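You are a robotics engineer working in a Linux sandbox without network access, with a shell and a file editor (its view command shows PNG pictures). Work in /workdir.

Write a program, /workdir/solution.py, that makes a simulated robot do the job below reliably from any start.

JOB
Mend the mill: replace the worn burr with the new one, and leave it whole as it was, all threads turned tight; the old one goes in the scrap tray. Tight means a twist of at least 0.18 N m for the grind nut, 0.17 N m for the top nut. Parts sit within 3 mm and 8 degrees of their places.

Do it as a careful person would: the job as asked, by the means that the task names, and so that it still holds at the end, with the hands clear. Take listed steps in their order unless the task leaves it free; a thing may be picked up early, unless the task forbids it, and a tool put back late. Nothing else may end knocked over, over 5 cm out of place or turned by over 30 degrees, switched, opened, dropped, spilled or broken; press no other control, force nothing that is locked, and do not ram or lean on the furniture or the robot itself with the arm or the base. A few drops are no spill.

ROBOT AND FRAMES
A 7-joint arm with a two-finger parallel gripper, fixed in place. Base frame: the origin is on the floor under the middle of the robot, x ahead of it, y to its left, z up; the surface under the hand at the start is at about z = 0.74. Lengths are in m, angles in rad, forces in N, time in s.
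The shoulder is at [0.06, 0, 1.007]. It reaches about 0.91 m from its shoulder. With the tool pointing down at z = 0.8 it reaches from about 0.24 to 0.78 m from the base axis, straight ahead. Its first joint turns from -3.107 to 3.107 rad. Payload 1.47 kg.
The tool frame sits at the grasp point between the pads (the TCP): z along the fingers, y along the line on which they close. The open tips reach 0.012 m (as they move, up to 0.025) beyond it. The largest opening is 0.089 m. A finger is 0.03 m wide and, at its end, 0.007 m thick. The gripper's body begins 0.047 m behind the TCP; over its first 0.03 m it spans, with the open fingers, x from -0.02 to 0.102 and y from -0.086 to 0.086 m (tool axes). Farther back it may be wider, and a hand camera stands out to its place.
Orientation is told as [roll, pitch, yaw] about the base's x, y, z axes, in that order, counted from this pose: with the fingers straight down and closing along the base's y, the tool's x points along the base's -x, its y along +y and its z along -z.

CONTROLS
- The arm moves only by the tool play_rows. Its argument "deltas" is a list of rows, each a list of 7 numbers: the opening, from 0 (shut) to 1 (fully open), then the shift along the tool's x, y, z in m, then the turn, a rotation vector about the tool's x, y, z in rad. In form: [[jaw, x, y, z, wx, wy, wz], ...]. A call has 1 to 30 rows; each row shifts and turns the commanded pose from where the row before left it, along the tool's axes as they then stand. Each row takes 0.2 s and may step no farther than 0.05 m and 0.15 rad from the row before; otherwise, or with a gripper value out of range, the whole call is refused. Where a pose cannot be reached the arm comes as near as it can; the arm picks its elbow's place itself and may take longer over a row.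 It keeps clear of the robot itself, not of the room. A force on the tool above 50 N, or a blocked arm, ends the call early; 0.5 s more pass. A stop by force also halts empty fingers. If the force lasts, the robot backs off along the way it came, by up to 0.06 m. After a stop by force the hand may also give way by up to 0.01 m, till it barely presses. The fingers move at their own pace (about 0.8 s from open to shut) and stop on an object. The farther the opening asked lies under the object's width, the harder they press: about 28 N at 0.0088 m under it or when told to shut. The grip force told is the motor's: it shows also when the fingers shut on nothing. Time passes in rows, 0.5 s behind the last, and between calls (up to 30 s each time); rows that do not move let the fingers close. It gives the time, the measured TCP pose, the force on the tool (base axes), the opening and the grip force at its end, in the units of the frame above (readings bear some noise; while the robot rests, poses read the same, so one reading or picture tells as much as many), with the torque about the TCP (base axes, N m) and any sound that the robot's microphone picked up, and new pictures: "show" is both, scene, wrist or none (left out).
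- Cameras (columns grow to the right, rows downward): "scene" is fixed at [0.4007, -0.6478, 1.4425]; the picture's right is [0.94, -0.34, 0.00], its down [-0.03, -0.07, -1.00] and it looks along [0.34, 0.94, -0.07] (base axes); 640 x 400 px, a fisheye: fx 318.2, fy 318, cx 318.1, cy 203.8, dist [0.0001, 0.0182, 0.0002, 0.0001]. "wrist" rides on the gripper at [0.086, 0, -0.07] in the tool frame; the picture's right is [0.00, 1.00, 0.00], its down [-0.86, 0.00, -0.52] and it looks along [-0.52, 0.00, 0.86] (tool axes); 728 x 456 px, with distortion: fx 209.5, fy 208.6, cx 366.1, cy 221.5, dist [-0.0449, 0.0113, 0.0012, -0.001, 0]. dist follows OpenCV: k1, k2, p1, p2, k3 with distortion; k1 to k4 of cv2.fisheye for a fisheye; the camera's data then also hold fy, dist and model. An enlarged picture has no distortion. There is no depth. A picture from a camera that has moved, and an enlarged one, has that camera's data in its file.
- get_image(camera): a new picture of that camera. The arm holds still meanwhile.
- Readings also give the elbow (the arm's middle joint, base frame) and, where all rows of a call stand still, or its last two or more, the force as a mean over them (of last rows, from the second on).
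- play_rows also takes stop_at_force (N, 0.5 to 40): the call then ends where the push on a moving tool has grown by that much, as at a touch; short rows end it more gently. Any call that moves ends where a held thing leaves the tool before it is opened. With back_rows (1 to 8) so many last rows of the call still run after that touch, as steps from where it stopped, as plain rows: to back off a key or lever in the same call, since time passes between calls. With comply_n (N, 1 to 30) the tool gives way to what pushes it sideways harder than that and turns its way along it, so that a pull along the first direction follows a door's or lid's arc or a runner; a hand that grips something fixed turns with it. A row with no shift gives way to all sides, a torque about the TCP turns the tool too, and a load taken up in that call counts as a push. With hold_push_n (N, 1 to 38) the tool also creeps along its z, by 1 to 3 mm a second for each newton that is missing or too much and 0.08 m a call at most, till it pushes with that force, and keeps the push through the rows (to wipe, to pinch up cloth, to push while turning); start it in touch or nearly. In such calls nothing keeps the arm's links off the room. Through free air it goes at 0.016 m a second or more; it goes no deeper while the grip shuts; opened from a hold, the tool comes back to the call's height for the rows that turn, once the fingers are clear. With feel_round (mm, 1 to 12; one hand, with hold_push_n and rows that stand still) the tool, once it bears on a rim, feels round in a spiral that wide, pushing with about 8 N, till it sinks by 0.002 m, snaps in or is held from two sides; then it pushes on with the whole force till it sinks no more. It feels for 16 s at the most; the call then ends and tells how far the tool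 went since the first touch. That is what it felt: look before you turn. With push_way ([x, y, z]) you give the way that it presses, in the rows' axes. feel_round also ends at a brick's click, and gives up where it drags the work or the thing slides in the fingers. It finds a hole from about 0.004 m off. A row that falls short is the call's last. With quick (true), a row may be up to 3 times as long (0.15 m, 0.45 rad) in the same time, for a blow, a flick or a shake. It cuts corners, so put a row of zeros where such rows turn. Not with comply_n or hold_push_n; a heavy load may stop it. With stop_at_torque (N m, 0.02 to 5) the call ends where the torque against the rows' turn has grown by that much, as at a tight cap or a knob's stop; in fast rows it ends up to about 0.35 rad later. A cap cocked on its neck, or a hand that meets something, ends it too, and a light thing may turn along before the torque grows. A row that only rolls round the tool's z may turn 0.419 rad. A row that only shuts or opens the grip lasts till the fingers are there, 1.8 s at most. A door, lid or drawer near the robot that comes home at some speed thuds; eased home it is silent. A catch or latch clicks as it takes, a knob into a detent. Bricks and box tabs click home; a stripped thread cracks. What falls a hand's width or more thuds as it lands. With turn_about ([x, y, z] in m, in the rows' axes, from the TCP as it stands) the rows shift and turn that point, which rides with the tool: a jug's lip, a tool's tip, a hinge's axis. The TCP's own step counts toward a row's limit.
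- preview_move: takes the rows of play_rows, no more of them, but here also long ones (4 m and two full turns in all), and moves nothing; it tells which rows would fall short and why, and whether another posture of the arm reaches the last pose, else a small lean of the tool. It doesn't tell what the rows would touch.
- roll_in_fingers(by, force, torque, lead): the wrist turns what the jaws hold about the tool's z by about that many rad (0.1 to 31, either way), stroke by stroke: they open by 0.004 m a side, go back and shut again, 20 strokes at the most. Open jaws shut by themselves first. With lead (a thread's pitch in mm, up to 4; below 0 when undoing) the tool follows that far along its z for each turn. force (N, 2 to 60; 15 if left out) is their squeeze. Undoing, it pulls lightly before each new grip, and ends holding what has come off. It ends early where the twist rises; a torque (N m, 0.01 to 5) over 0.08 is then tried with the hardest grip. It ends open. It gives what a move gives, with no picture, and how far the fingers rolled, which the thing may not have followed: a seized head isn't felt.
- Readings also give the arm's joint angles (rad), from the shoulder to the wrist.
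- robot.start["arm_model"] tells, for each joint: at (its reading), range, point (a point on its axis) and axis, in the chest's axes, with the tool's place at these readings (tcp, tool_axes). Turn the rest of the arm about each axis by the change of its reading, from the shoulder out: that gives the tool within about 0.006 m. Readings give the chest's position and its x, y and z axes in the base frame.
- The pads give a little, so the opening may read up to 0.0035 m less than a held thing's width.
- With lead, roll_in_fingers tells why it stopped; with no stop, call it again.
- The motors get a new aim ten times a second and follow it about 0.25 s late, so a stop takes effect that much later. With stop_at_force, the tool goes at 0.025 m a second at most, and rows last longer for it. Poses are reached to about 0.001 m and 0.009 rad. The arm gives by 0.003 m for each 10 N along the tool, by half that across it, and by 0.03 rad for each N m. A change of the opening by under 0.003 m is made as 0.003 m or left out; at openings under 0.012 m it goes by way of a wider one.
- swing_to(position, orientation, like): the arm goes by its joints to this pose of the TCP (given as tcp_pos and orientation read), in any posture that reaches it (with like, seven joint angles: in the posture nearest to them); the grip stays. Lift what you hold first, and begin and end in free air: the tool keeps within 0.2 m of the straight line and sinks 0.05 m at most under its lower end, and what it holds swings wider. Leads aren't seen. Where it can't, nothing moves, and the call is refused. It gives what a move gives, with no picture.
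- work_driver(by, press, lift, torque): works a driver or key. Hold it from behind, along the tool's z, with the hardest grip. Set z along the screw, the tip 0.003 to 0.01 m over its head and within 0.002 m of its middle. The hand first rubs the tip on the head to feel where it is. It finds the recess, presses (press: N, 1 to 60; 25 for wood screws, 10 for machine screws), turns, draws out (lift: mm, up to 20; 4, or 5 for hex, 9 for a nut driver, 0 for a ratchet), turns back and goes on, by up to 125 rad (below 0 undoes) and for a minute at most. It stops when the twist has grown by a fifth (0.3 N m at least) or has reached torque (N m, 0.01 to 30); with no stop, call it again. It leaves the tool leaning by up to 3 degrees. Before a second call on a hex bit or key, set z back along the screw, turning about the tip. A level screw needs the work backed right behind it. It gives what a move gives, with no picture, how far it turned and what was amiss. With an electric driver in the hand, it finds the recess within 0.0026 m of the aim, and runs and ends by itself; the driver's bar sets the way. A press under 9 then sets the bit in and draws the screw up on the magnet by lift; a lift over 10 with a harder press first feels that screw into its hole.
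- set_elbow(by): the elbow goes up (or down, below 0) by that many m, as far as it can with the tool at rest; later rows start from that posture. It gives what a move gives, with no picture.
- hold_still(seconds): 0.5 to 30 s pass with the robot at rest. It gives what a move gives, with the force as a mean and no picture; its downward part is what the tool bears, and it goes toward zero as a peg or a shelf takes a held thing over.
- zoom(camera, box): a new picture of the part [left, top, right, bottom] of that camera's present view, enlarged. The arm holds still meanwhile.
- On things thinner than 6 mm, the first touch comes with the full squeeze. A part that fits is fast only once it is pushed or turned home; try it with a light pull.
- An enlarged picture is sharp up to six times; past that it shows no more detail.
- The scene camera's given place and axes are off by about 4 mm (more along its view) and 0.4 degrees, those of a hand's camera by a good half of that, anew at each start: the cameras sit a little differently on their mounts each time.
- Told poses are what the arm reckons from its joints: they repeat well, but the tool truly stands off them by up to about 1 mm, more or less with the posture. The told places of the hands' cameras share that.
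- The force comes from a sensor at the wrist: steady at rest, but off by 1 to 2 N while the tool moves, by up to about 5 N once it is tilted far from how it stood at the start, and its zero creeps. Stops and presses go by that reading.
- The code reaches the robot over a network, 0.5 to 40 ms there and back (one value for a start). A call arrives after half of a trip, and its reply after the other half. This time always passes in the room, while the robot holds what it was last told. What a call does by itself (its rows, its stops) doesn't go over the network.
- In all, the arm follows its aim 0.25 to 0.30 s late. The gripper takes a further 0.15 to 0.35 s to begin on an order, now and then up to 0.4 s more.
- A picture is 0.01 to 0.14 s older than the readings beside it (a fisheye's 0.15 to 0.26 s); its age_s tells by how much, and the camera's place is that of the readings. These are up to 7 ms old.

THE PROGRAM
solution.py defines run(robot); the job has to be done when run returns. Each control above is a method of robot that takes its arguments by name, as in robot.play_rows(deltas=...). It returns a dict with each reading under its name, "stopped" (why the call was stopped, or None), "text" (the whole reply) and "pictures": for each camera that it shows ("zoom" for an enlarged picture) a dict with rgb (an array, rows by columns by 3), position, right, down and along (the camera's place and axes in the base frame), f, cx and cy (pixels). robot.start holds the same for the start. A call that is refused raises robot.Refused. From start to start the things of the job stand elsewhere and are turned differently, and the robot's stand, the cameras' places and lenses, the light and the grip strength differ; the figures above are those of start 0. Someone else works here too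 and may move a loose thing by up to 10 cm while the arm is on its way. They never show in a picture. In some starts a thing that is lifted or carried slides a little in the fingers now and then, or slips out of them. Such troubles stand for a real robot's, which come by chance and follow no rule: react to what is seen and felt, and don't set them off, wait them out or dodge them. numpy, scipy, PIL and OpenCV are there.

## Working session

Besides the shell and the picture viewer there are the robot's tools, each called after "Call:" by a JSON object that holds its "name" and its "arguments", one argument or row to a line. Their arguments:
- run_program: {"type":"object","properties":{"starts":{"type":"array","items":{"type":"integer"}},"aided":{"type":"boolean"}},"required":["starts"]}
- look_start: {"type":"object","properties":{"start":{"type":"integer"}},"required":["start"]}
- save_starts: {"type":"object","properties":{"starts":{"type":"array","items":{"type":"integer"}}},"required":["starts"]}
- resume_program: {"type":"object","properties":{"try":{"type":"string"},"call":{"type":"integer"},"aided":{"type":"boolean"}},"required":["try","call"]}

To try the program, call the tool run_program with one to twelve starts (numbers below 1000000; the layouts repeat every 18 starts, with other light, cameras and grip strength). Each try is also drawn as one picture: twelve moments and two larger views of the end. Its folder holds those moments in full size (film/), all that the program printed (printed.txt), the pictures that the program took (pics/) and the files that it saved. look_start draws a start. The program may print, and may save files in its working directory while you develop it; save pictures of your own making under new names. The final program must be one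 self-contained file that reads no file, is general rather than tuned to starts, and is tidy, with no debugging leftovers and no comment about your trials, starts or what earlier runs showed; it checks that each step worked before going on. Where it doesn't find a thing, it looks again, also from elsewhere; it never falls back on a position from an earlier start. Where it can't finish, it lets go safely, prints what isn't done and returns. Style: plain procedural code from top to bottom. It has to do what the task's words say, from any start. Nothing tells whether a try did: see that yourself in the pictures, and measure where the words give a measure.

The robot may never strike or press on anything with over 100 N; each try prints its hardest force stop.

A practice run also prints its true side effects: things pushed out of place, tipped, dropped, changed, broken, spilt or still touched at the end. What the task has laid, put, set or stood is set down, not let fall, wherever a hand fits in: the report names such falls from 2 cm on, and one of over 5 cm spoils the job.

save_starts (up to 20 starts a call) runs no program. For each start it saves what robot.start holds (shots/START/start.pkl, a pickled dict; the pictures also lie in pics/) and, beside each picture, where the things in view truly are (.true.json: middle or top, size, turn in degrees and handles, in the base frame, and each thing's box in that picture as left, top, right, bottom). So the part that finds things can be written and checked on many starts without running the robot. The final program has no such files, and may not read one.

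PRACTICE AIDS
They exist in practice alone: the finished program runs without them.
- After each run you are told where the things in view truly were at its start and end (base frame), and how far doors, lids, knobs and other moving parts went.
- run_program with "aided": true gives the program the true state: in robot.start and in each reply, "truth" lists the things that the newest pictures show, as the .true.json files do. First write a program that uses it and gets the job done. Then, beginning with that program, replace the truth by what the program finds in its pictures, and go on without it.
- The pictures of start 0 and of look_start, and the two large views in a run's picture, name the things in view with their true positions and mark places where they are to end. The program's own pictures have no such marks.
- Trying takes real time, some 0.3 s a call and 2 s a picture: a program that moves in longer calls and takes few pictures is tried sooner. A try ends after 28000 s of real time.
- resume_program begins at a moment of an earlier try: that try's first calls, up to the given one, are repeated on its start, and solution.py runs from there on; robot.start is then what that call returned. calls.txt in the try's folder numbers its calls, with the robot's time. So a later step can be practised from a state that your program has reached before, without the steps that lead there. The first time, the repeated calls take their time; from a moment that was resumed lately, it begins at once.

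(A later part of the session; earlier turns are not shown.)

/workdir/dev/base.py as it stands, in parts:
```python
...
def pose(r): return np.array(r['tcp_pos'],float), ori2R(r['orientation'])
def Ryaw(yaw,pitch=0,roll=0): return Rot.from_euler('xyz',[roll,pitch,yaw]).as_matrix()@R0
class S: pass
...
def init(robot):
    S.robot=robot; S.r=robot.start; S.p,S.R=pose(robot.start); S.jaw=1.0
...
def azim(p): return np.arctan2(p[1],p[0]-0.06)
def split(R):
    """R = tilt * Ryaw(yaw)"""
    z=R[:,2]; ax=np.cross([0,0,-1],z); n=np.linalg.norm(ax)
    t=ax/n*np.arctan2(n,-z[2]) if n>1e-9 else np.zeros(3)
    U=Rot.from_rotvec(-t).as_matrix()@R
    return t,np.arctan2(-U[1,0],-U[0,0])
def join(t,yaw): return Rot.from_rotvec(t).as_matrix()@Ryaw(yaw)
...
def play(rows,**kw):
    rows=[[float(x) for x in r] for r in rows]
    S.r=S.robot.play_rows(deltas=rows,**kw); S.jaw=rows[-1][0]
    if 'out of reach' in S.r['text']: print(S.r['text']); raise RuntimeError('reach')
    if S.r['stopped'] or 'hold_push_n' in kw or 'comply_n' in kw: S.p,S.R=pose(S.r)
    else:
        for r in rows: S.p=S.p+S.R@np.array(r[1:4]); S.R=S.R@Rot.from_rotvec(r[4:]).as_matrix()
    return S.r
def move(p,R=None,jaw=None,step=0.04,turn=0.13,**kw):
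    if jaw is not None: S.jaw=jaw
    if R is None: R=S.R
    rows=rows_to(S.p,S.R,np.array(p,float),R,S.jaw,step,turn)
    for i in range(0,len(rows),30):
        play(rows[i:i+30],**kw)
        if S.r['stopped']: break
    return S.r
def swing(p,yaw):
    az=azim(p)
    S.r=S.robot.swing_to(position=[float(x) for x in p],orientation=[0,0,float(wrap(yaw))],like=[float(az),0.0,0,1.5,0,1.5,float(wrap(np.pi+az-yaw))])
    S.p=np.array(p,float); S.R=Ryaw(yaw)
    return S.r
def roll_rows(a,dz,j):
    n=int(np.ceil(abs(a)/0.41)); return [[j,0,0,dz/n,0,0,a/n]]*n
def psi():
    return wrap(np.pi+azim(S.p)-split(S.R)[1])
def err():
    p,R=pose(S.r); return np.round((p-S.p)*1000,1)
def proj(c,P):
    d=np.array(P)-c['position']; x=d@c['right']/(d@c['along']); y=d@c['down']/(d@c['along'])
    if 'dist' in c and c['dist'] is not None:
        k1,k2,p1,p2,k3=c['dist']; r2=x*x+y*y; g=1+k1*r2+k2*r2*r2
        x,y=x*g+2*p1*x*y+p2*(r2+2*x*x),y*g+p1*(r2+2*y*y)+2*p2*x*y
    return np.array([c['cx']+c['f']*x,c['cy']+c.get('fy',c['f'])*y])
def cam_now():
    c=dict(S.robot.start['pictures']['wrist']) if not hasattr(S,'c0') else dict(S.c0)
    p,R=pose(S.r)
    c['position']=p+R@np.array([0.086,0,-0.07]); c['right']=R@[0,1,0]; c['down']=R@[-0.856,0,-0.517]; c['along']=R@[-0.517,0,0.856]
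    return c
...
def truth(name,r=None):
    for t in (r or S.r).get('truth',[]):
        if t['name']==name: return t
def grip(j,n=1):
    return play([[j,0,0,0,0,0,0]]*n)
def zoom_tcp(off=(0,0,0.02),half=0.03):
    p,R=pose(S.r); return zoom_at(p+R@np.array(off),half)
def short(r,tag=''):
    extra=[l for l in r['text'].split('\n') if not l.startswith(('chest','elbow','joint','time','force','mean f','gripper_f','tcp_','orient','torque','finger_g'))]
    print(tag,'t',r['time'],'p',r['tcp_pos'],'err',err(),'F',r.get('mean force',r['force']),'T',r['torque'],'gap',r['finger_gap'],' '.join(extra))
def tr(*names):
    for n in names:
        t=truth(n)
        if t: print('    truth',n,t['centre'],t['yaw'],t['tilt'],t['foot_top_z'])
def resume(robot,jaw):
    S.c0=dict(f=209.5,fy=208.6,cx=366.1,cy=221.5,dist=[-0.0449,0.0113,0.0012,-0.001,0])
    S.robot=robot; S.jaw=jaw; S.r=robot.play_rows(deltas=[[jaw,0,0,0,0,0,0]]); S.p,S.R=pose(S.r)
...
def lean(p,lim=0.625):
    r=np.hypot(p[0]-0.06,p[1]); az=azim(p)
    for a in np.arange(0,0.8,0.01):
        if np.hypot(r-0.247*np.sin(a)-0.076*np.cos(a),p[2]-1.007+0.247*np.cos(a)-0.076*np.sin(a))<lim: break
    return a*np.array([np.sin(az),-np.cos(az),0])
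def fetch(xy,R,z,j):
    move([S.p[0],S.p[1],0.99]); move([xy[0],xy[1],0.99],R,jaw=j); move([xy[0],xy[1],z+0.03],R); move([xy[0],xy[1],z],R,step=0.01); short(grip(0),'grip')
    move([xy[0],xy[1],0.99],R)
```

Call:
{"name": "resume_program", "arguments": {
  "try": "012_start0",
  "call": 221,
  "aided": true
}}

```text
start 0: the program ran to its end; ended at 475 s after 33 calls; force stops 0; side effects: mill wheel is still touched; picture: runs/013_start0/film.png
truly, at the start (base frame, m): new burr middle [0.682, -0.027, 0.757], turned -99.0 degrees; bearing bridge middle [0.635, -0.17, 0.874], turned -90.0 degrees; mill crank middle [0.66, -0.206, 0.917], turned -55.0 degrees; grind nut middle [0.635, -0.17, 0.889], turned -90.0 degrees; top nut middle [0.635, -0.17, 0.92], turned -90.0 degrees; worn burr middle [0.635, -0.17, 0.848], turned -90.0 degrees; mill scrap top [0.665, -0.43, 0.744], turned -90.0 degrees; hand coffee mill middle [0.635, -0.17, 0.831], turned -90.0 degrees
truly, at the end (base frame, m): new burr middle [0.635, -0.17, 0.848], turned 99.0 degrees; bearing bridge middle [0.635, -0.169, 0.874], turned -90.0 degrees; mill crank middle [0.492, -0.398, 0.758], turned -60.0 degrees; grind nut middle [0.635, -0.17, 0.889], turned 81.0 degrees; top nut middle [0.47, -0.271, 0.749], turned 86.0 degrees; worn burr middle [0.671, -0.432, 0.761], turned -77.0 degrees; mill scrap top [0.665, -0.43, 0.744], turned -90.0 degrees; hand coffee mill middle [0.635, -0.17, 0.831], turned -90.0 degrees; coffee mill drawer middle [0.624, -0.17, 0.77], slid to 0.0 (shut 0.0, open 0.06); scrap tray middle [0.665, -0.43, 0.752], turned -90.0 degrees; leaflet middle [0.895, 0.12, 0.873], turned -85.0 degrees
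truly, parts that move: coffee mill drawer slides from 0 (shut) to 60 (open) mm: 0 at the start, 0 to 0 on the way, 0 at the end
0 -1.992 -1.988 [-0.13, -0.15, 0.04] [-0.5, 0.5, 0.2] 114.0 -90.0 []
1 -2.052 -2.043 [-0.13, -0.15, 0.01] [0.2, 0.1, 0.2] 111.0 -90.0 []
2 -2.112 -2.112 [0.03, 0.12, 0.05] [-1.2, 0.8, 1.5] 107.0 -90.0 []
3 -2.172 -2.167 [-0.07, 0.01, 0.08] [-1.9, 1.1, 1.5] 104.0 -90.0 []
4 -2.232 -2.229 [0.13, 0.15, 0.11] [1.1, -0.1, 0.3] 100.0 -90.0 []
5 -2.292 -2.283 [-0.2, -0.18, 0.18] [0.2, 0.2, 0.4] 97.0 -90.0 []
6 -2.352 -2.342 [-0.03, 0.06, 0.26] [-1.7, 1.0, 1.7] 94.0 -90.0 []
7 -2.412 -2.4 [-0.27, -0.16, 0.22] [0.6, 0.2, 0.2] 90.0 -90.0 []
8 -2.472 -2.461 [0.24, 0.13, 0.36] [-0.7, 0.3, 1.0] 87.0 -90.0 []
9 -2.532 -2.512 [-0.3, -0.12, 0.47] [0.0, 0.1, 0.3] 84.0 -90.0 []
10 -2.592 -2.573 [0.03, 0.01, 0.51] [0.0, 0.0, 0.4] 83.0 -90.0 []
11 -2.652 -2.636 [-0.07, 0.0, 0.48] [-0.1, 0.4, 0.5] 82.0 -90.0 []
12 -2.712 -2.698 [-0.09, -0.02, 0.38] [-0.2, 0.5, 0.4] 82.0 -90.0 []
13 -2.772 -2.758 [-0.06, -0.02, 0.32] [0.0, 0.1, 0.5] 82.0 -90.0 []
14 -2.832 -2.819 [-0.08, -0.04, 0.26] [0.0, 0.2, 0.3] 82.0 -90.0 []
15 -2.892 -2.881 [-0.04, -0.01, 0.24] [-0.4, 0.3, 0.5] 82.0 -90.0 []
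16 -2.952 -2.943 [-0.03, -0.02, 0.11] [-0.3, 0.3, 0.7] 82.0 -90.0 []
17 -3.012 -3.004 [0.03, 0.06, 0.28] [-0.8, 0.3, 0.9] 82.0 -90.0 []
18 -3.072 -3.054 [0.16, -0.03, 0.54] [1.5, -0.4, 0.4] 82.0 -90.0 []
19 -3.132 -3.112 [-0.02, -0.03, 0.47] [-0.2, -0.4, 0.6] 82.0 -90.0 []
20 3.091 3.105 [-0.07, -0.03, 0.44] [-0.2, 0.0, 0.4] 82.0 -90.0 []
21 3.031 3.042 [-0.09, -0.03, 0.37] [-0.6, 0.4, 0.6] 81.0 -90.0 []
22 2.971 2.986 [-0.13, -0.04, 0.32] [-0.5, 0.5, 0.6] 81.0 -90.0 []
23 2.911 2.923 [-0.08, -0.02, 0.29] [-0.4, 0.1, 0.6] 81.0 -90.0 []
24 2.851 2.863 [-0.11, -0.02, 0.2] [-0.3, 0.4, 0.2] 81.0 -90.0 []
25 2.791 2.798 [0.04, -0.04, 0.11] [-0.4, 0.4, 0.5] 81.0 -90.0 []
26 2.731 2.74 [-0.06, -0.04, 0.26] [-0.6, -0.1, 0.6] 81.0 -90.0 []
27 2.671 2.695 [0.02, -0.08, 0.53] [1.2, -1.1, 0.3] 81.0 -90.0 []
28 2.611 2.632 [-0.14, -0.02, 0.51] [0.5, -0.2, 0.5] 81.0 -90.0 []
29 2.551 2.567 [-0.01, -0.04, 0.45] [-0.3, 0.3, 0.7] 81.0 -90.0 []
```

```bash
cd /workdir; cat dev/base.py > solution.py; cat >> solution.py <<'E'
def run(robot):
    resume(robot,0.0)
    M=np.array([0.635,-0.17,0.0]); Y=Ryaw(np.pi/2)
    grip(0.55); move(M+[0,0,0.99]); swing(M+[0,0,0.99],np.pi/2)
    fetch([0.47,-0.36],Ryaw(np.radians(120)),0.766,0.45)
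    move(M+[0,0,0.97],Ryaw(np.radians(125))); swing(M+[0,0,0.96],np.radians(125)); zoom_tcp()
    short(move(M+[0,0,0.918],step=0.004,stop_at_force=3,show='wrist'),'crank'); tr('mill crank'); short(grip(0.42)); 
    short(move(M+[0,0,0.99],show='wrist')); tr('mill crank')
    fetch([0.47,-0.271],Y,0.767,0.45)
    move(M+[0,0,0.97],Y); swing(M+[0,0,0.965],2.1+np.pi+azim(M))
    short(move(M+[0,0,0.935],step=0.004,stop_at_force=3,show='wrist'),'nut'); tr('top nut')
    S.p[:2]=M[:2]; S.R=Ryaw(2.1+np.pi+azim(M))
    for i in range(9):
        r=play([[0,0,0,0,0,0,0],[0,0,0,0.0012 if i==0 else 0,0,0,0]]+roll_rows(4.1,4.1/6.283*0.001,0)+[[0,0,0,0,0,0,0]]*2,stop_at_torque=0.12,show='wrist'); 
        print(i,r['tcp_pos'],r['force'],r['torque'],r['stopped']); tr('top nut','mill crank')
        if r['stopped']: break
        play([[0.40,0,0,0,0,0,0]]+roll_rows(-4.1,0,0.40))
    grip(0)
    for k in range(3):
        for i in range(20):
            r=play([[0,0,0,0.2/6283,0,0,0.2]],show='wrist'); t=truth('top nut'); m=truth('mill crank')
            print(i,r['torque'][2],r['force'],t['yaw'],t['centre'][2],m and (m['yaw'],m['tilt']),[l for l in r['text'].split('\n') if 'heard' in l])
            if r['torque'][2]>0.07: return
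        play([[0.40,0,0,0,0,0,0]]+roll_rows(-4.0,0,0.40)); grip(0)
E
```

```text
(no output)
```

Call:
{"name": "resume_program", "arguments": {
  "try": "013_start0",
  "call": 232,
  "aided": true
}}

```text
start 0: the program ran to its end; ended at 590 s after 73 calls; force stops 0; side effects: mill nut is still touched; picture: runs/014_start0/film.png
truly, at the start (base frame, m): new burr middle [0.682, -0.027, 0.757], turned -99.0 degrees; bearing bridge middle [0.635, -0.17, 0.874], turned -90.0 degrees; mill crank middle [0.66, -0.206, 0.917], turned -55.0 degrees; grind nut middle [0.635, -0.17, 0.889], turned -90.0 degrees; top nut middle [0.635, -0.17, 0.92], turned -90.0 degrees; worn burr middle [0.635, -0.17, 0.848], turned -90.0 degrees; mill scrap top [0.665, -0.43, 0.744], turned -90.0 degrees; hand coffee mill middle [0.635, -0.17, 0.831], turned -90.0 degrees
truly, at the end (base frame, m): new burr middle [0.635, -0.17, 0.848], turned 99.0 degrees; bearing bridge middle [0.635, -0.169, 0.874], turned -90.0 degrees; mill crank middle [0.655, -0.209, 0.917], turned -63.0 degrees; grind nut middle [0.635, -0.17, 0.889], turned 90.0 degrees; top nut middle [0.635, -0.17, 0.92], turned 16.0 degrees; worn burr middle [0.671, -0.432, 0.761], turned -77.0 degrees; mill scrap top [0.665, -0.43, 0.744], turned -90.0 degrees; hand coffee mill middle [0.635, -0.17, 0.831], turned -90.0 degrees; coffee mill drawer middle [0.624, -0.17, 0.77], slid to 0.0 (shut 0.0, open 0.06); scrap tray middle [0.665, -0.43, 0.752], turned -90.0 degrees; leaflet middle [0.895, 0.12, 0.873], turned -85.0 degrees
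truly, parts that move: coffee mill drawer slides from 0 (shut) to 60 (open) mm: 0 at the start, 0 to 0 on the way, 0 at the end
0.1699, 0.9417] [-0.2, 0.4, 0.2] [-0.01, 0.02, -0.02] None
    truth top nut [0.635, -0.17, 0.924] 60.0 0 [0.915, 0.934]
    truth mill crank [0.659, -0.208, 0.914] -58.0 5 [0.891, 0.936]
4 [0.6349, -0.1701, 0.9413] [0.0, 0.7, 3.3] [-0.07, 0.01, 0.02] None
    truth top nut [0.635, -0.17, 0.923] -175.0 0 [0.914, 0.933]
    truth mill crank [0.659, -0.208, 0.914] -58.0 5 [0.891, 0.936]
5 [0.635, -0.17, 0.9403] [0.0, 0.5, 3.0] [0.0, 0.0, 0.01] None
    truth top nut [0.635, -0.17, 0.923] -51.0 0 [0.913, 0.932]
    truth mill crank [0.658, -0.208, 0.914] -58.0 5 [0.891, 0.936]
6 [0.6352, -0.17, 0.9389] [0.0, 0.5, 0.2] [-0.06, 0.02, -0.02] None
    truth top nut [0.635, -0.17, 0.922] 74.0 0 [0.913, 0.932]
    truth mill crank [0.658, -0.208, 0.914] -59.0 5 [0.891, 0.936]
7 [0.6352, -0.17, 0.9383] [-0.3, 0.5, 3.0] [-0.01, -0.02, 0.02] None
    truth top nut [0.635, -0.17, 0.922] -161.0 0 [0.912, 0.931]
    truth mill crank [0.657, -0.209, 0.914] -60.0 4 [0.892, 0.936]
8 [0.6352, -0.1702, 0.9366] [-0.1, 0.5, 0.2] [0.05, -0.02, -0.02] None
    truth top nut [0.635, -0.17, 0.921] -36.0 0 [0.911, 0.93]
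    truth mill crank [0.657, -0.209, 0.915] -61.0 3 [0.894, 0.935]
0 0.04 [0.6, 0.4, 0.6] -47.0 0.921 (-61.0, 3) []
1 0.01 [0.7, 0.4, 0.4] -58.0 0.921 (-61.0, 3) []
2 -0.01 [0.0, 0.4, 0.3] -70.0 0.921 (-61.0, 3) []
3 0.0 [0.7, 0.2, 0.4] -81.0 0.921 (-61.0, 2) []
4 0.04 [0.7, 0.5, 0.3] -92.0 0.921 (-61.0, 2) []
5 0.04 [0.2, 0.0, 0.4] -104.0 0.921 (-61.0, 2) []
6 0.01 [0.3, 0.2, 0.4] -115.0 0.921 (-61.0, 2) []
7 0.0 [-0.5, 0.6, 0.4] -127.0 0.921 (-61.0, 2) []
8 0.04 [0.5, 0.7, 0.4] -139.0 0.921 (-61.0, 2) []
9 0.01 [-0.4, 0.5, 0.7] -150.0 0.921 (-61.0, 2) []
10 0.04 [0.0, 0.6, 0.5] -161.0 0.921 (-61.0, 2) []
11 0.04 [-0.1, 0.2, 0.4] -173.0 0.921 (-62.0, 2) []
12 0.04 [0.4, 0.9, 0.3] 176.0 0.92 (-62.0, 2) []
13 0.01 [-0.1, 0.4, 0.3] 165.0 0.92 (-62.0, 2) []
14 0.04 [-0.1, 0.5, 0.6] 153.0 0.92 (-62.0, 2) []
15 0.0 [0.7, 0.4, 0.5] 141.0 0.92 (-62.0, 2) []
16 0.02 [0.5, 0.3, 0.5] 130.0 0.92 (-62.0, 1) []
17 0.02 [0.7, 0.3, 0.6] 119.0 0.92 (-62.0, 1) []
18 0.0 [0.3, 0.0, -0.1] 108.0 0.92 (-62.0, 1) []
19 0.01 [-0.3, 0.8, 1.1] 96.0 0.92 (-62.0, 1) []
0 0.05 [-0.1, 0.2, 0.5] 85.0 0.92 (-62.0, 1) []
1 0.05 [0.2, 0.0, 0.3] 73.0 0.92 (-62.0, 1) []
2 0.02 [0.2, 0.6, 0.4] 62.0 0.92 (-62.0, 0) []
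3 0.01 [-0.2, 0.5, 0.8] 50.0 0.92 (-62.0, 0) []
4 0.05 [0.5, 0.4, 0.4] 39.0 0.92 (-62.0, 0) []
5 0.04 [0.3, 0.2, 0.4] 28.0 0.92 (-62.0, 0) []
6 0.1 [0.4, 0.3, 0.6] 16.0 0.92 (-63.0, 0) []
```

```bash
cd /workdir; head -20 runs/014_start0/printed.txt | cut -c1-150; tail -1 runs/014_start0/calls.txt; cat dev/base.py > solution.py; cat >> solution.py <<'E'
def run(robot):
    resume(robot,0.0)
    for i in range(22):
        r=play([[0,0,0,0,0,0,0.06]],show='wrist'); t=truth('top nut'); m=truth('mill crank')
        print(i,r['torque'][2],t['yaw'],m and (m['yaw'],m['tilt']),[l for l in r['text'].split('\n') if 'heard' in l])
E
```

```text
grip t 471.2 p [0.4696, -0.36, 0.7658] err [-0.4  0.  -0.2] F [-0.28, 0.36, 0.47] T [-0.03, -0.01, 0.01] gap 0.022 
crank t 478.8 p [0.6351, -0.17, 0.9245] err [0. 0. 0.] F [-0.1, 0.3, 0.9] T [0.0, -0.01, 0.01] gap 0.022 stopped in row 11: the force on the tool chan
    truth mill crank [0.66, -0.206, 0.916] -55.0 1 [0.897, 0.935]
 t 479.9 p [0.635, -0.17, 0.9244] err [-0.1  0.  -0.1] F [-0.16, 0.25, 0.61] T [-0.04, -0.02, 0.01] gap 0.0373 
 t 480.9 p [0.6338, -0.17, 0.9893] err [-1.2  0.  -0.7] F [-0.1, 0.2, 0.1] T [-0.02, 0.0, 0.02] gap 0.0373 
    truth mill crank [0.66, -0.207, 0.915] -55.0 2 [0.896, 0.935]
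grip t 487.4 p [0.4698, -0.2712, 0.7664] err [-0.2 -0.2 -0.6] F [-0.19, 0.43, 0.4] T [-0.03, -0.02, 0.01] gap 0.0248 
nut t 497.2 p [0.6352, -0.1699, 0.9461] err [0. 0. 0.] F [-1.8, 1.3, 0.0] T [0.09, 0.15, -0.01] gap 0.0248 stopped in row 7: the force on the tool cha
    truth top nut [0.635, -0.17, 0.929] -80.0 0 [0.92, 0.939]
0 [0.635, -0.1701, 0.9447] [-0.5, 0.1, -0.3] [-0.04, -0.04, 0.01] None
    truth top nut [0.635, -0.17, 0.928] 45.0 0 [0.918, 0.937]
    truth mill crank [0.66, -0.207, 0.915] -56.0 2 [0.895, 0.935]
1 [0.6348, -0.1703, 0.9441] [-0.5, 0.4, 0.3] [-0.04, -0.02, 0.0] None
    truth top nut [0.635, -0.17, 0.925] 169.0 0 [0.916, 0.935]
    truth mill crank [0.66, -0.207, 0.914] -57.0 4 [0.893, 0.936]
2 [0.6349, -0.1704, 0.9433] [-0.9, 0.8, 2.9] [-0.05, 0.0, -0.02] None
    truth top nut [0.635, -0.17, 0.925] -65.0 0 [0.915, 0.934]
    truth mill crank [0.659, -0.208, 0.914] -57.0 5 [0.891, 0.936]
3 [0.6351, -0.1699, 0.9417] [-0.2, 0.4, 0.2] [-0.01, 0.02, -0.02] None
    truth top nut [0.635, -0.17, 0.924] 60.0 0 [0.915, 0.934]
305 589.5 s play_rows
```

Call:
{"name": "resume_program", "arguments": {
  "try": "014_start0",
  "call": 305,
  "aided": true
}}

```text
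start 0: the program ran to its end; ended at 608 s after 23 calls; force stops 0; side effects: mill nut is still touched; picture: runs/015_start0/film.png
truly, at the start (base frame, m): new burr middle [0.682, -0.027, 0.757], turned -99.0 degrees; bearing bridge middle [0.635, -0.17, 0.874], turned -90.0 degrees; mill crank middle [0.66, -0.206, 0.917], turned -55.0 degrees; grind nut middle [0.635, -0.17, 0.889], turned -90.0 degrees; top nut middle [0.635, -0.17, 0.92], turned -90.0 degrees; worn burr middle [0.635, -0.17, 0.848], turned -90.0 degrees; mill scrap top [0.665, -0.43, 0.744], turned -90.0 degrees; hand coffee mill middle [0.635, -0.17, 0.831], turned -90.0 degrees
truly, at the end (base frame, m): new burr middle [0.635, -0.17, 0.848], turned 99.0 degrees; bearing bridge middle [0.635, -0.169, 0.874], turned -90.0 degrees; mill crank middle [0.652, -0.211, 0.916], turned -67.0 degrees; grind nut middle [0.635, -0.17, 0.889], turned 90.0 degrees; top nut middle [0.635, -0.17, 0.92], turned -21.0 degrees; worn burr middle [0.671, -0.432, 0.761], turned -77.0 degrees; mill scrap top [0.665, -0.43, 0.744], turned -90.0 degrees; hand coffee mill middle [0.635, -0.17, 0.831], turned -90.0 degrees; coffee mill drawer middle [0.624, -0.17, 0.77], slid to 0.0 (shut 0.0, open 0.06); scrap tray middle [0.665, -0.43, 0.752], turned -90.0 degrees; leaflet middle [0.895, 0.12, 0.873], turned -85.0 degrees
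truly, parts that move: coffee mill drawer slides from 0 (shut) to 60 (open) mm: 0 at the start, 0 to 0 on the way, 0 at the end
0 0.11 13.0 (-63.0, 0) []
1 0.08 9.0 (-63.0, 0) []
2 0.12 6.0 (-63.0, 0) []
3 0.15 3.0 (-63.0, 0) []
4 0.16 -1.0 (-64.0, 0) []
5 0.13 -4.0 (-64.0, 0) []
6 0.16 -8.0 (-64.0, 0) []
7 0.2 -11.0 (-64.0, 0) []
8 0.22 -14.0 (-65.0, 0) []
9 0.26 -16.0 (-65.0, 0) []
10 0.2 -16.0 (-65.0, 0) []
11 0.23 -17.0 (-65.0, 0) []
12 0.18 -17.0 (-66.0, 0) []
13 0.15 -17.0 (-66.0, 0) []
14 0.06 -17.0 (-66.0, 0) []
15 0.2 -17.0 (-66.0, 0) []
16 0.33 -18.0 (-66.0, 0) []
17 0.29 -19.0 (-66.0, 0) []
18 0.29 -20.0 (-67.0, 0) []
19 0.26 -21.0 (-67.0, 0) []
20 0.26 -21.0 (-67.0, 0) []
21 0.2 -21.0 (-67.0, 0) []
```

```bash
cd /workdir; cat dev/base.py > solution.py; cat >> solution.py <<'E'
def st(tag):
    r=S.robot.get_image(camera='wrist'); t=truth('top nut',r); m=truth('mill crank',r)
    print(tag,r.get('time'),t and (t['yaw'],t['centre']),m and (m['yaw'],m['tilt'],m['centre']))
def run(robot):
    resume(robot,0.42); st('open')
    for i in range(3):
        robot.hold_still(seconds=10); st('wait')
    r=robot.roll_in_fingers(by=2,force=60,torque=0.28,lead=1.0); print(r['text'].split('chest axes')[1][60:],r['time'],r['gripper_force']); st('roll')
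    for i in range(2):
        robot.hold_still(seconds=10); st('wait')
E
```

```text
(no output)
```

Call:
{"name": "resume_program", "arguments": {
  "try": "015_start0",
  "call": 328,
  "aided": true
}}

```text
start 0: the program ran to its end; ended at 677 s after 14 calls; force stops 0; side effects: none; picture: runs/016_start0/film.png
truly, at the start (base frame, m): new burr middle [0.682, -0.027, 0.757], turned -99.0 degrees; bearing bridge middle [0.635, -0.17, 0.874], turned -90.0 degrees; mill crank middle [0.66, -0.206, 0.917], turned -55.0 degrees; grind nut middle [0.635, -0.17, 0.889], turned -90.0 degrees; top nut middle [0.635, -0.17, 0.92], turned -90.0 degrees; worn burr middle [0.635, -0.17, 0.848], turned -90.0 degrees; mill scrap top [0.665, -0.43, 0.744], turned -90.0 degrees; hand coffee mill middle [0.635, -0.17, 0.831], turned -90.0 degrees
truly, at the end (base frame, m): new burr middle [0.635, -0.17, 0.848], turned 99.0 degrees; bearing bridge middle [0.635, -0.169, 0.874], turned -90.0 degrees; mill crank middle [0.652, -0.21, 0.916], turned -67.0 degrees; grind nut middle [0.635, -0.17, 0.889], turned 90.0 degrees; top nut middle [0.635, -0.17, 0.92], turned -21.0 degrees; worn burr middle [0.671, -0.432, 0.761], turned -77.0 degrees; mill scrap top [0.665, -0.43, 0.744], turned -90.0 degrees; hand coffee mill middle [0.635, -0.17, 0.831], turned -90.0 degrees; coffee mill drawer middle [0.624, -0.17, 0.77], slid to 0.0 (shut 0.0, open 0.06); scrap tray middle [0.665, -0.43, 0.752], turned -90.0 degrees; leaflet middle [0.895, 0.12, 0.873], turned -85.0 degrees
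truly, parts that move: coffee mill drawer slides from 0 (shut) to 60 (open) mm: 0 at the start, 0 to 0 on the way, 0 at the end
open None (-21.0, [0.635, -0.17, 0.92]) (-67.0, 0, [0.652, -0.211, 0.916])
wait None (-21.0, [0.635, -0.17, 0.92]) (-67.0, 0, [0.652, -0.211, 0.916])
wait None (-21.0, [0.635, -0.17, 0.92]) (-67.0, 0, [0.652, -0.211, 0.916])
wait None (-21.0, [0.635, -0.17, 0.92]) (-67.0, 0, [0.652, -0.211, 0.916])
s rolled: 0.017
strokes: 2
stopped: the twist at the wrist rose to the torque asked for 655.9 0.1
roll None (-21.0, [0.635, -0.17, 0.92]) (-67.0, 0, [0.652, -0.21, 0.916])
wait None (-21.0, [0.635, -0.17, 0.92]) (-67.0, 0, [0.652, -0.21, 0.916])
wait None (-21.0, [0.635, -0.17, 0.92]) (-67.0, 0, [0.652, -0.21, 0.916])
```

```bash
cd /workdir; df -h . | tail -1; cat > dev/aided.py <<'E'
import json,os
LOG=[]
def log(*a):
    with open('log.txt','a') as f: print(round(S.r['time'],1),*a,file=f)
def keep(tag,r,key):
    c=dict(r['pictures'][key]); c['png']=cv2.imencode('.png',c.pop('rgb')[...,::-1])[1].tobytes()
    S.n=getattr(S,'n',0)+1
    pickle.dump(dict(tag=tag,cam=c,truth=r.get('truth'),p=S.r['tcp_pos'],o=S.r['orientation'],gap=S.r['finger_gap']),open(f'v{S.n:03d}_{tag}.pkl','wb'))
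    for t in r.get('truth',[]): S.T[t['name']]=t
    return r
def wide(tag): return keep(tag,S.robot.get_image(camera='wrist'),'wrist')
def zoom(tag,P,half):
    c=cam_now(); u=proj(c,P); h=c['f']*half/((np.array(P)-c['position'])@c['along'])
    box=[int(max(0,u[0]-h)),int(max(0,u[1]-h)),int(min(728,u[0]+h)),int(min(456,u[1]+h))]
    return keep(tag,S.robot.zoom(camera='wrist',box=box),'zoom')
def P3(xy,z): return np.array([xy[0],xy[1],z])
def go(p,yaw,jaw=None,anchor=False,**kw):
    t=lean(p); r=move(p,join(t,yaw),jaw,**kw)
    if r['stopped']: log('STOP',r['stopped'],r['finger_gap'])
    if anchor and not t.any() and not r['stopped']: swing(p,yaw)
    return r
def inhand(name,tag):
    p,R=pose(S.r); r=zoom(tag,p+R@[0,0,0.02],0.03 if 'nut' in name or 'burr' in name else 0.05); t=truth(name,r)
    if t is None:
        r=wide(tag+'_w'); t=truth(name,r)
    if t is None: log(tag,'not seen, gap',S.r['finger_gap']); return None
    log(tag,'offset',np.round(R.T@(np.array(t['centre'])-p)*1000,1),'tilt',t['tilt'],'yaw',t['yaw'],'gap',S.r['finger_gap'],'gf',S.r['gripper_force'],t['centre'])
    return R.T@(hub(t)-p)
def hub(t):
    c=np.array(t['centre'])
    if t['name']=='mill crank':
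        a=np.radians(t['yaw']); c=c-0.044*np.array([np.cos(a),np.sin(a),0])
    return c
class Lost(Exception): pass
def held(name):
    if S.r['finger_gap']<0.012:
        log('LOST',name,S.r['stopped'],S.r['tcp_pos'],[l for l in S.r['text'].split('\n') if 'heard' in l]); 
        S.robot.hold_still(seconds=2); move(P3(S.p,max(S.p[2],1.0)),jaw=1.0); r=wide('lost'); log(truth(name,r)); raise Lost
def J(w): return min(1,w/0.089)
def unscrew(name,w,z,pitch):
    M=S.M; y0=np.pi+azim(M)-2.05
    go(P3(M,0.99),y0,J(w+0.014),anchor=True); go(P3(M,z),y0,step=0.015); f0=S.r['force']; j=J(w+0.011)
    for i in range(16):
        pre=[] if i==0 else [[0,0,0,0.0025,0,0,0],[j,0,0,0,0,0,0]]+roll_rows(4.1,0,j)
        r=play(pre+[[0,0,0,0,0,0,0]]+roll_rows(-4.1,-4.1/6.283*pitch,0)+[[0,0,0,-0.0025,0,0,0]]+[[0,0,0,0,0,0,0]]*3)
        log(' un',i,err(),r.get('mean force'),r['torque'],r['finger_gap'],r['stopped'])
        if r['force'][2]-f0[2]>-2.2: break
    inhand(name,'free_'+name[:3])
def lift(name,z):
    r=move(P3(S.p,z),step=0.012); held(name); inhand(name,'lifted_'+name[:3])
def park(name,xy,yaw,z,w):
    go(P3(xy,S.p[2]),yaw); held(name); go(P3(xy,z+0.012),yaw); held(name); inhand(name,'low_'+name[:3])
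    r=go(P3(xy,z-0.01),yaw,step=0.003,stop_at_force=3); grip(J(w+0.016)); go(P3(xy,0.99),yaw)
def pick(name,xy,yaw,dz,w):
    go(P3(S.p,0.99),split(S.R)[1]); 
    for k in range(3):
        go(P3(xy,0.99),yaw,1.0); wide('high_'+name[:3]); zoom('highz_'+name[:3],P3(xy,0.75),0.09); t=S.T[name]
        if np.linalg.norm(hub(t)[:2]-xy)>0.004: log('MOVED',name,xy,t['centre'],t['yaw'],t['tilt'])
        xy=hub(t)[:2]
        if 'crank' in name: yaw=np.radians(t['yaw']+180)
        if 'bridge' in name: yaw=np.radians(t['yaw']+180)
        if 'burr' in name:
            d=xy-S.M[:2]; yaw=np.arctan2(d[1],d[0])+np.pi if np.linalg.norm(d)<0.22 else np.pi/2+azim(xy)
        go(P3(xy,0.99),yaw); go(P3(xy,0.86),yaw,anchor=True); zoom('near_'+name[:3],P3(xy,0.755),0.03 if 'nut' in name or 'burr' in name else 0.085); t=S.T[name]
        if np.linalg.norm(hub(t)[:2]-xy)<0.004: break
        log('MOVED2',name,xy,t['centre'],t['yaw'],t['tilt']); xy=hub(t)[:2]; go(P3(S.p,0.99),yaw)
    G=P3(xy,0.74+dz-0.02); tl=lean(G+[0,0,0.02],0.64); R=join(tl,yaw); G=G-R[:,2]*0.02
    move(G+[0,0,0.04],R,J(w+0.02)); move(G,R,step=0.01); grip(0); inhand(name,'grip_'+name[:3])
    S.rel=R.T@Ryaw(yaw)
    move(G+[0,0,0.05],R,step=0.012); held(name); inhand(name,'up_'+name[:3])
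    go(P3(xy,0.99),yaw); held(name)
def put(name,yaw,zh,zend):
    M=S.M; R=Ryaw(yaw)@S.rel.T
    move(P3(M,0.99),R); held(name); move(P3(M,zh),R)
    if np.allclose(S.rel,np.eye(3)): swing(P3(M,zh),yaw)
    o=inhand(name,'over_'+name[:3]); o=R@o; tgt=M[:2]-(o[:2] if np.linalg.norm(o[:2])>0.0011 else 0)
    move(P3(tgt,zh),R); r=move(P3(tgt,zend-0.006),R,step=0.005,stop_at_force=4); S.p[:2]=tgt; S.R=R
    log('touch',name,r['tcp_pos'][2],'want',zend,r['force'],r['stopped']); held(name); inhand(name,'on_'+name[:3])
def release(name,w):
    grip(J(w+0.014)); move(P3(S.p,1.0),step=0.03,jaw=J(w+0.014)); grip(1.0); zoom('done_'+name[:3],P3(S.M,0.88),0.085); log('placed',S.T[name])
def screw(name,w,pitch,n,zmin,stop=True):
    j=J(w+0.011)
    for i in range(n):
        pre=[[0,0,0,0.0015,0,0,0]] if i==0 else [[j,0,0,0,0,0,0]]+roll_rows(-4.1,0,j)+[[0,0,0,0,0,0,0]]
        if S.p[2]<zmin: pre[1]=[j,0,0,S.p[2]-zmin,0,0,0]; pre=pre[:2]+roll_rows(-4.1,0,j)+pre[-1:]
        play(pre); m=10 if i<8 else 20
        r=play([[0,0,0,4.1/6.283*pitch/m,0,0,4.1/m]]*m,stop_at_torque=0.12)
        log(' on',i,r['tcp_pos'][2],err(),r['force'],r['torque'],r['finger_gap'],r['stopped'])
        if r['stopped']: return True
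def tighten(name,w,goal):
    j=J(w+0.011); play([[j,0,0,0,0,0,0]]); t0=S.r['torque'][2]; 
    a=-1.5-psi(); S.p[:2]=S.M[:2]
    play(roll_rows(a,0,j)+[[0,0,0,0,0,0,0]]); ts=[]
    for i in range(20):
        r=play([[0,0,0,0,0,0,0.12]]); ts.append(round(r['torque'][2]-t0,2))
        if ts[-1]>=goal: break
    log('tight',name,ts,r['gripper_force'])
def align(yaw):
    d=np.array([np.cos(yaw),np.sin(yaw)]); xy=S.M[:2]+0.047*d
    go(P3(xy,0.99),yaw+np.pi,0.5,anchor=True); go(P3(xy,0.921),yaw+np.pi,step=0.02); r=grip(J(0.0155)); log('align',r['force'],r['torque'],r['finger_gap']); grip(0.5); go(P3(xy,0.99),yaw+np.pi)
def job(robot):
    keep('start',robot.start,'wrist')
    swing([0.5,0,1.15],np.pi); go(np.array([0.60,0,1.12]),np.pi); wide('survey')
    t=S.T['top nut']; M=S.M=np.array(t['centre']); my=np.radians(S.T['bearing bridge']['yaw']); cy=np.radians(S.T['mill crank']['yaw'])
    for k,ps in enumerate([-2.3,-0.75,0.8,2.35]):
        go(P3(M,1.02),np.pi+azim(M)-ps,anchor=k==0); wide('millw'); zoom('mill',P3(M,0.88),0.1)
    Y=my+np.pi; side=np.array([np.cos(my),np.sin(my)]); front=np.array([side[1],-side[0]])
    B=np.array(S.T['new burr']['centre'][:2])
    spots=[M[:2]+0.2*front+s*side for s in (0.12,0.04,-0.04)]+[M[:2]+0.29*front+0.16*side]
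    if min(np.linalg.norm(s-B) for s in spots)<0.1: spots=[s+0.12*side for s in spots]
    sp={'mill crank':spots[0]+0.02*side,'top nut':spots[1],'grind nut':spots[2],'bearing bridge':spots[3]}
    unscrew('top nut',0.025,0.9365,0.001); lift('top nut',0.975); park('top nut',sp['top nut'],Y,0.767,0.025)
    go(P3(M,1.0),cy+np.pi,1.0); zoom('loose_cra',P3(M,0.9),0.1); c=np.radians(S.T['mill crank']['yaw']); log('crank',S.T['mill crank'])
    go(P3(M,0.99),c+np.pi,0.45,anchor=True); go(P3(M,0.924),c+np.pi,step=0.015); grip(0); inhand('mill crank','free_cra'); lift('mill crank',0.975); park('mill crank',sp['mill crank'],c+np.pi,0.768,0.022)
    unscrew('grind nut',0.036,0.907,0.0015); lift('grind nut',0.975); park('grind nut',sp['grind nut'],Y,0.766,0.036)
    go(P3(M,0.99),Y,0.45,anchor=True); go(P3(M,0.890),Y,step=0.015); grip(0); inhand('bearing bridge','free_bea'); lift('bearing bridge',0.975); park('bearing bridge',sp['bearing bridge'],Y,0.766,0.022)
    T=np.array(S.T['mill scrap']['top']); mid=(T+M)/2; go(P3(mid,0.99),Y,1.0); wide('tray'); T2=np.array(S.T['mill scrap']['top']); log('tray',T,T2); T=T2
    go(P3(M,0.99),Y,0.42,anchor=True); go(P3(M,0.880),Y,step=0.015); grip(0); inhand('worn burr','free_wor'); lift('worn burr',0.99)
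    go(P3(mid,0.98),Y); held('worn burr'); go(P3(T,0.87),Y); held('worn burr'); wide('overtray'); log('tray',S.T['mill scrap']['top']); T=np.array(S.T['mill scrap']['top']); R=join(lean(P3(T,0.81)),Y)
    G=P3(T,0.745)-R[:,2]*0.049
    move(G+[0,0,0.018],R); move(G-[0,0,0.01],R,step=0.003,stop_at_force=3); grip(0.45); go(P3(G,0.87),Y); wide('intray'); go(P3(mid,0.99),Y)
    pick('new burr',B,Y,0.049,0.021); put('new burr',Y if np.allclose(S.rel,np.eye(3)) else split(S.R)[1],0.985,0.880); release('new burr',0.021)
    pick('bearing bridge',sp['bearing bridge'],Y,0.026,0.022); put('bearing bridge',Y,0.96,0.891); release('bearing bridge',0.022)
    y0=np.pi+azim(M)+2.05
    pick('grind nut',sp['grind nut'],Y,0.0255,0.036); put('grind nut',y0,0.96,0.917); screw('grind nut',0.036,0.0015,16,0.906); tighten('grind nut',0.036,0.33); release('grind nut',0.036)
    pick('mill crank',sp['mill crank'],c+np.pi,0.026,0.022); put('mill crank',cy+np.pi,0.96,0.924); release('mill crank',0.022)
    pick('top nut',sp['top nut'],Y,0.026,0.025); put('top nut',y0,0.96,0.944); 
    done=screw('top nut',0.025,0.001,9,0.936); z=S.p[2]; release('top nut',0.025); log('crank',S.T['mill crank'])
    align(cy); zoom('aligned',P3(M,0.9),0.1); log('crank',S.T['mill crank'])
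    go(P3(M,0.99),y0,J(0.039),anchor=True); go(P3(M,0.9372),y0,step=0.015); grip(0); S.p[2]+=0.0015
    screw('top nut',0.025,0.001,5,0.936); tighten('top nut',0.025,0.27); release('top nut',0.025); log('crank',S.T['mill crank'])
def run(robot):
    init(robot); S.T={}
    try: job(robot)
    except Lost: pass
E
cat dev/base.py dev/aided.py > solution.py
```

```text
/dev/vda        252G  1.6G   80G   2% /
```

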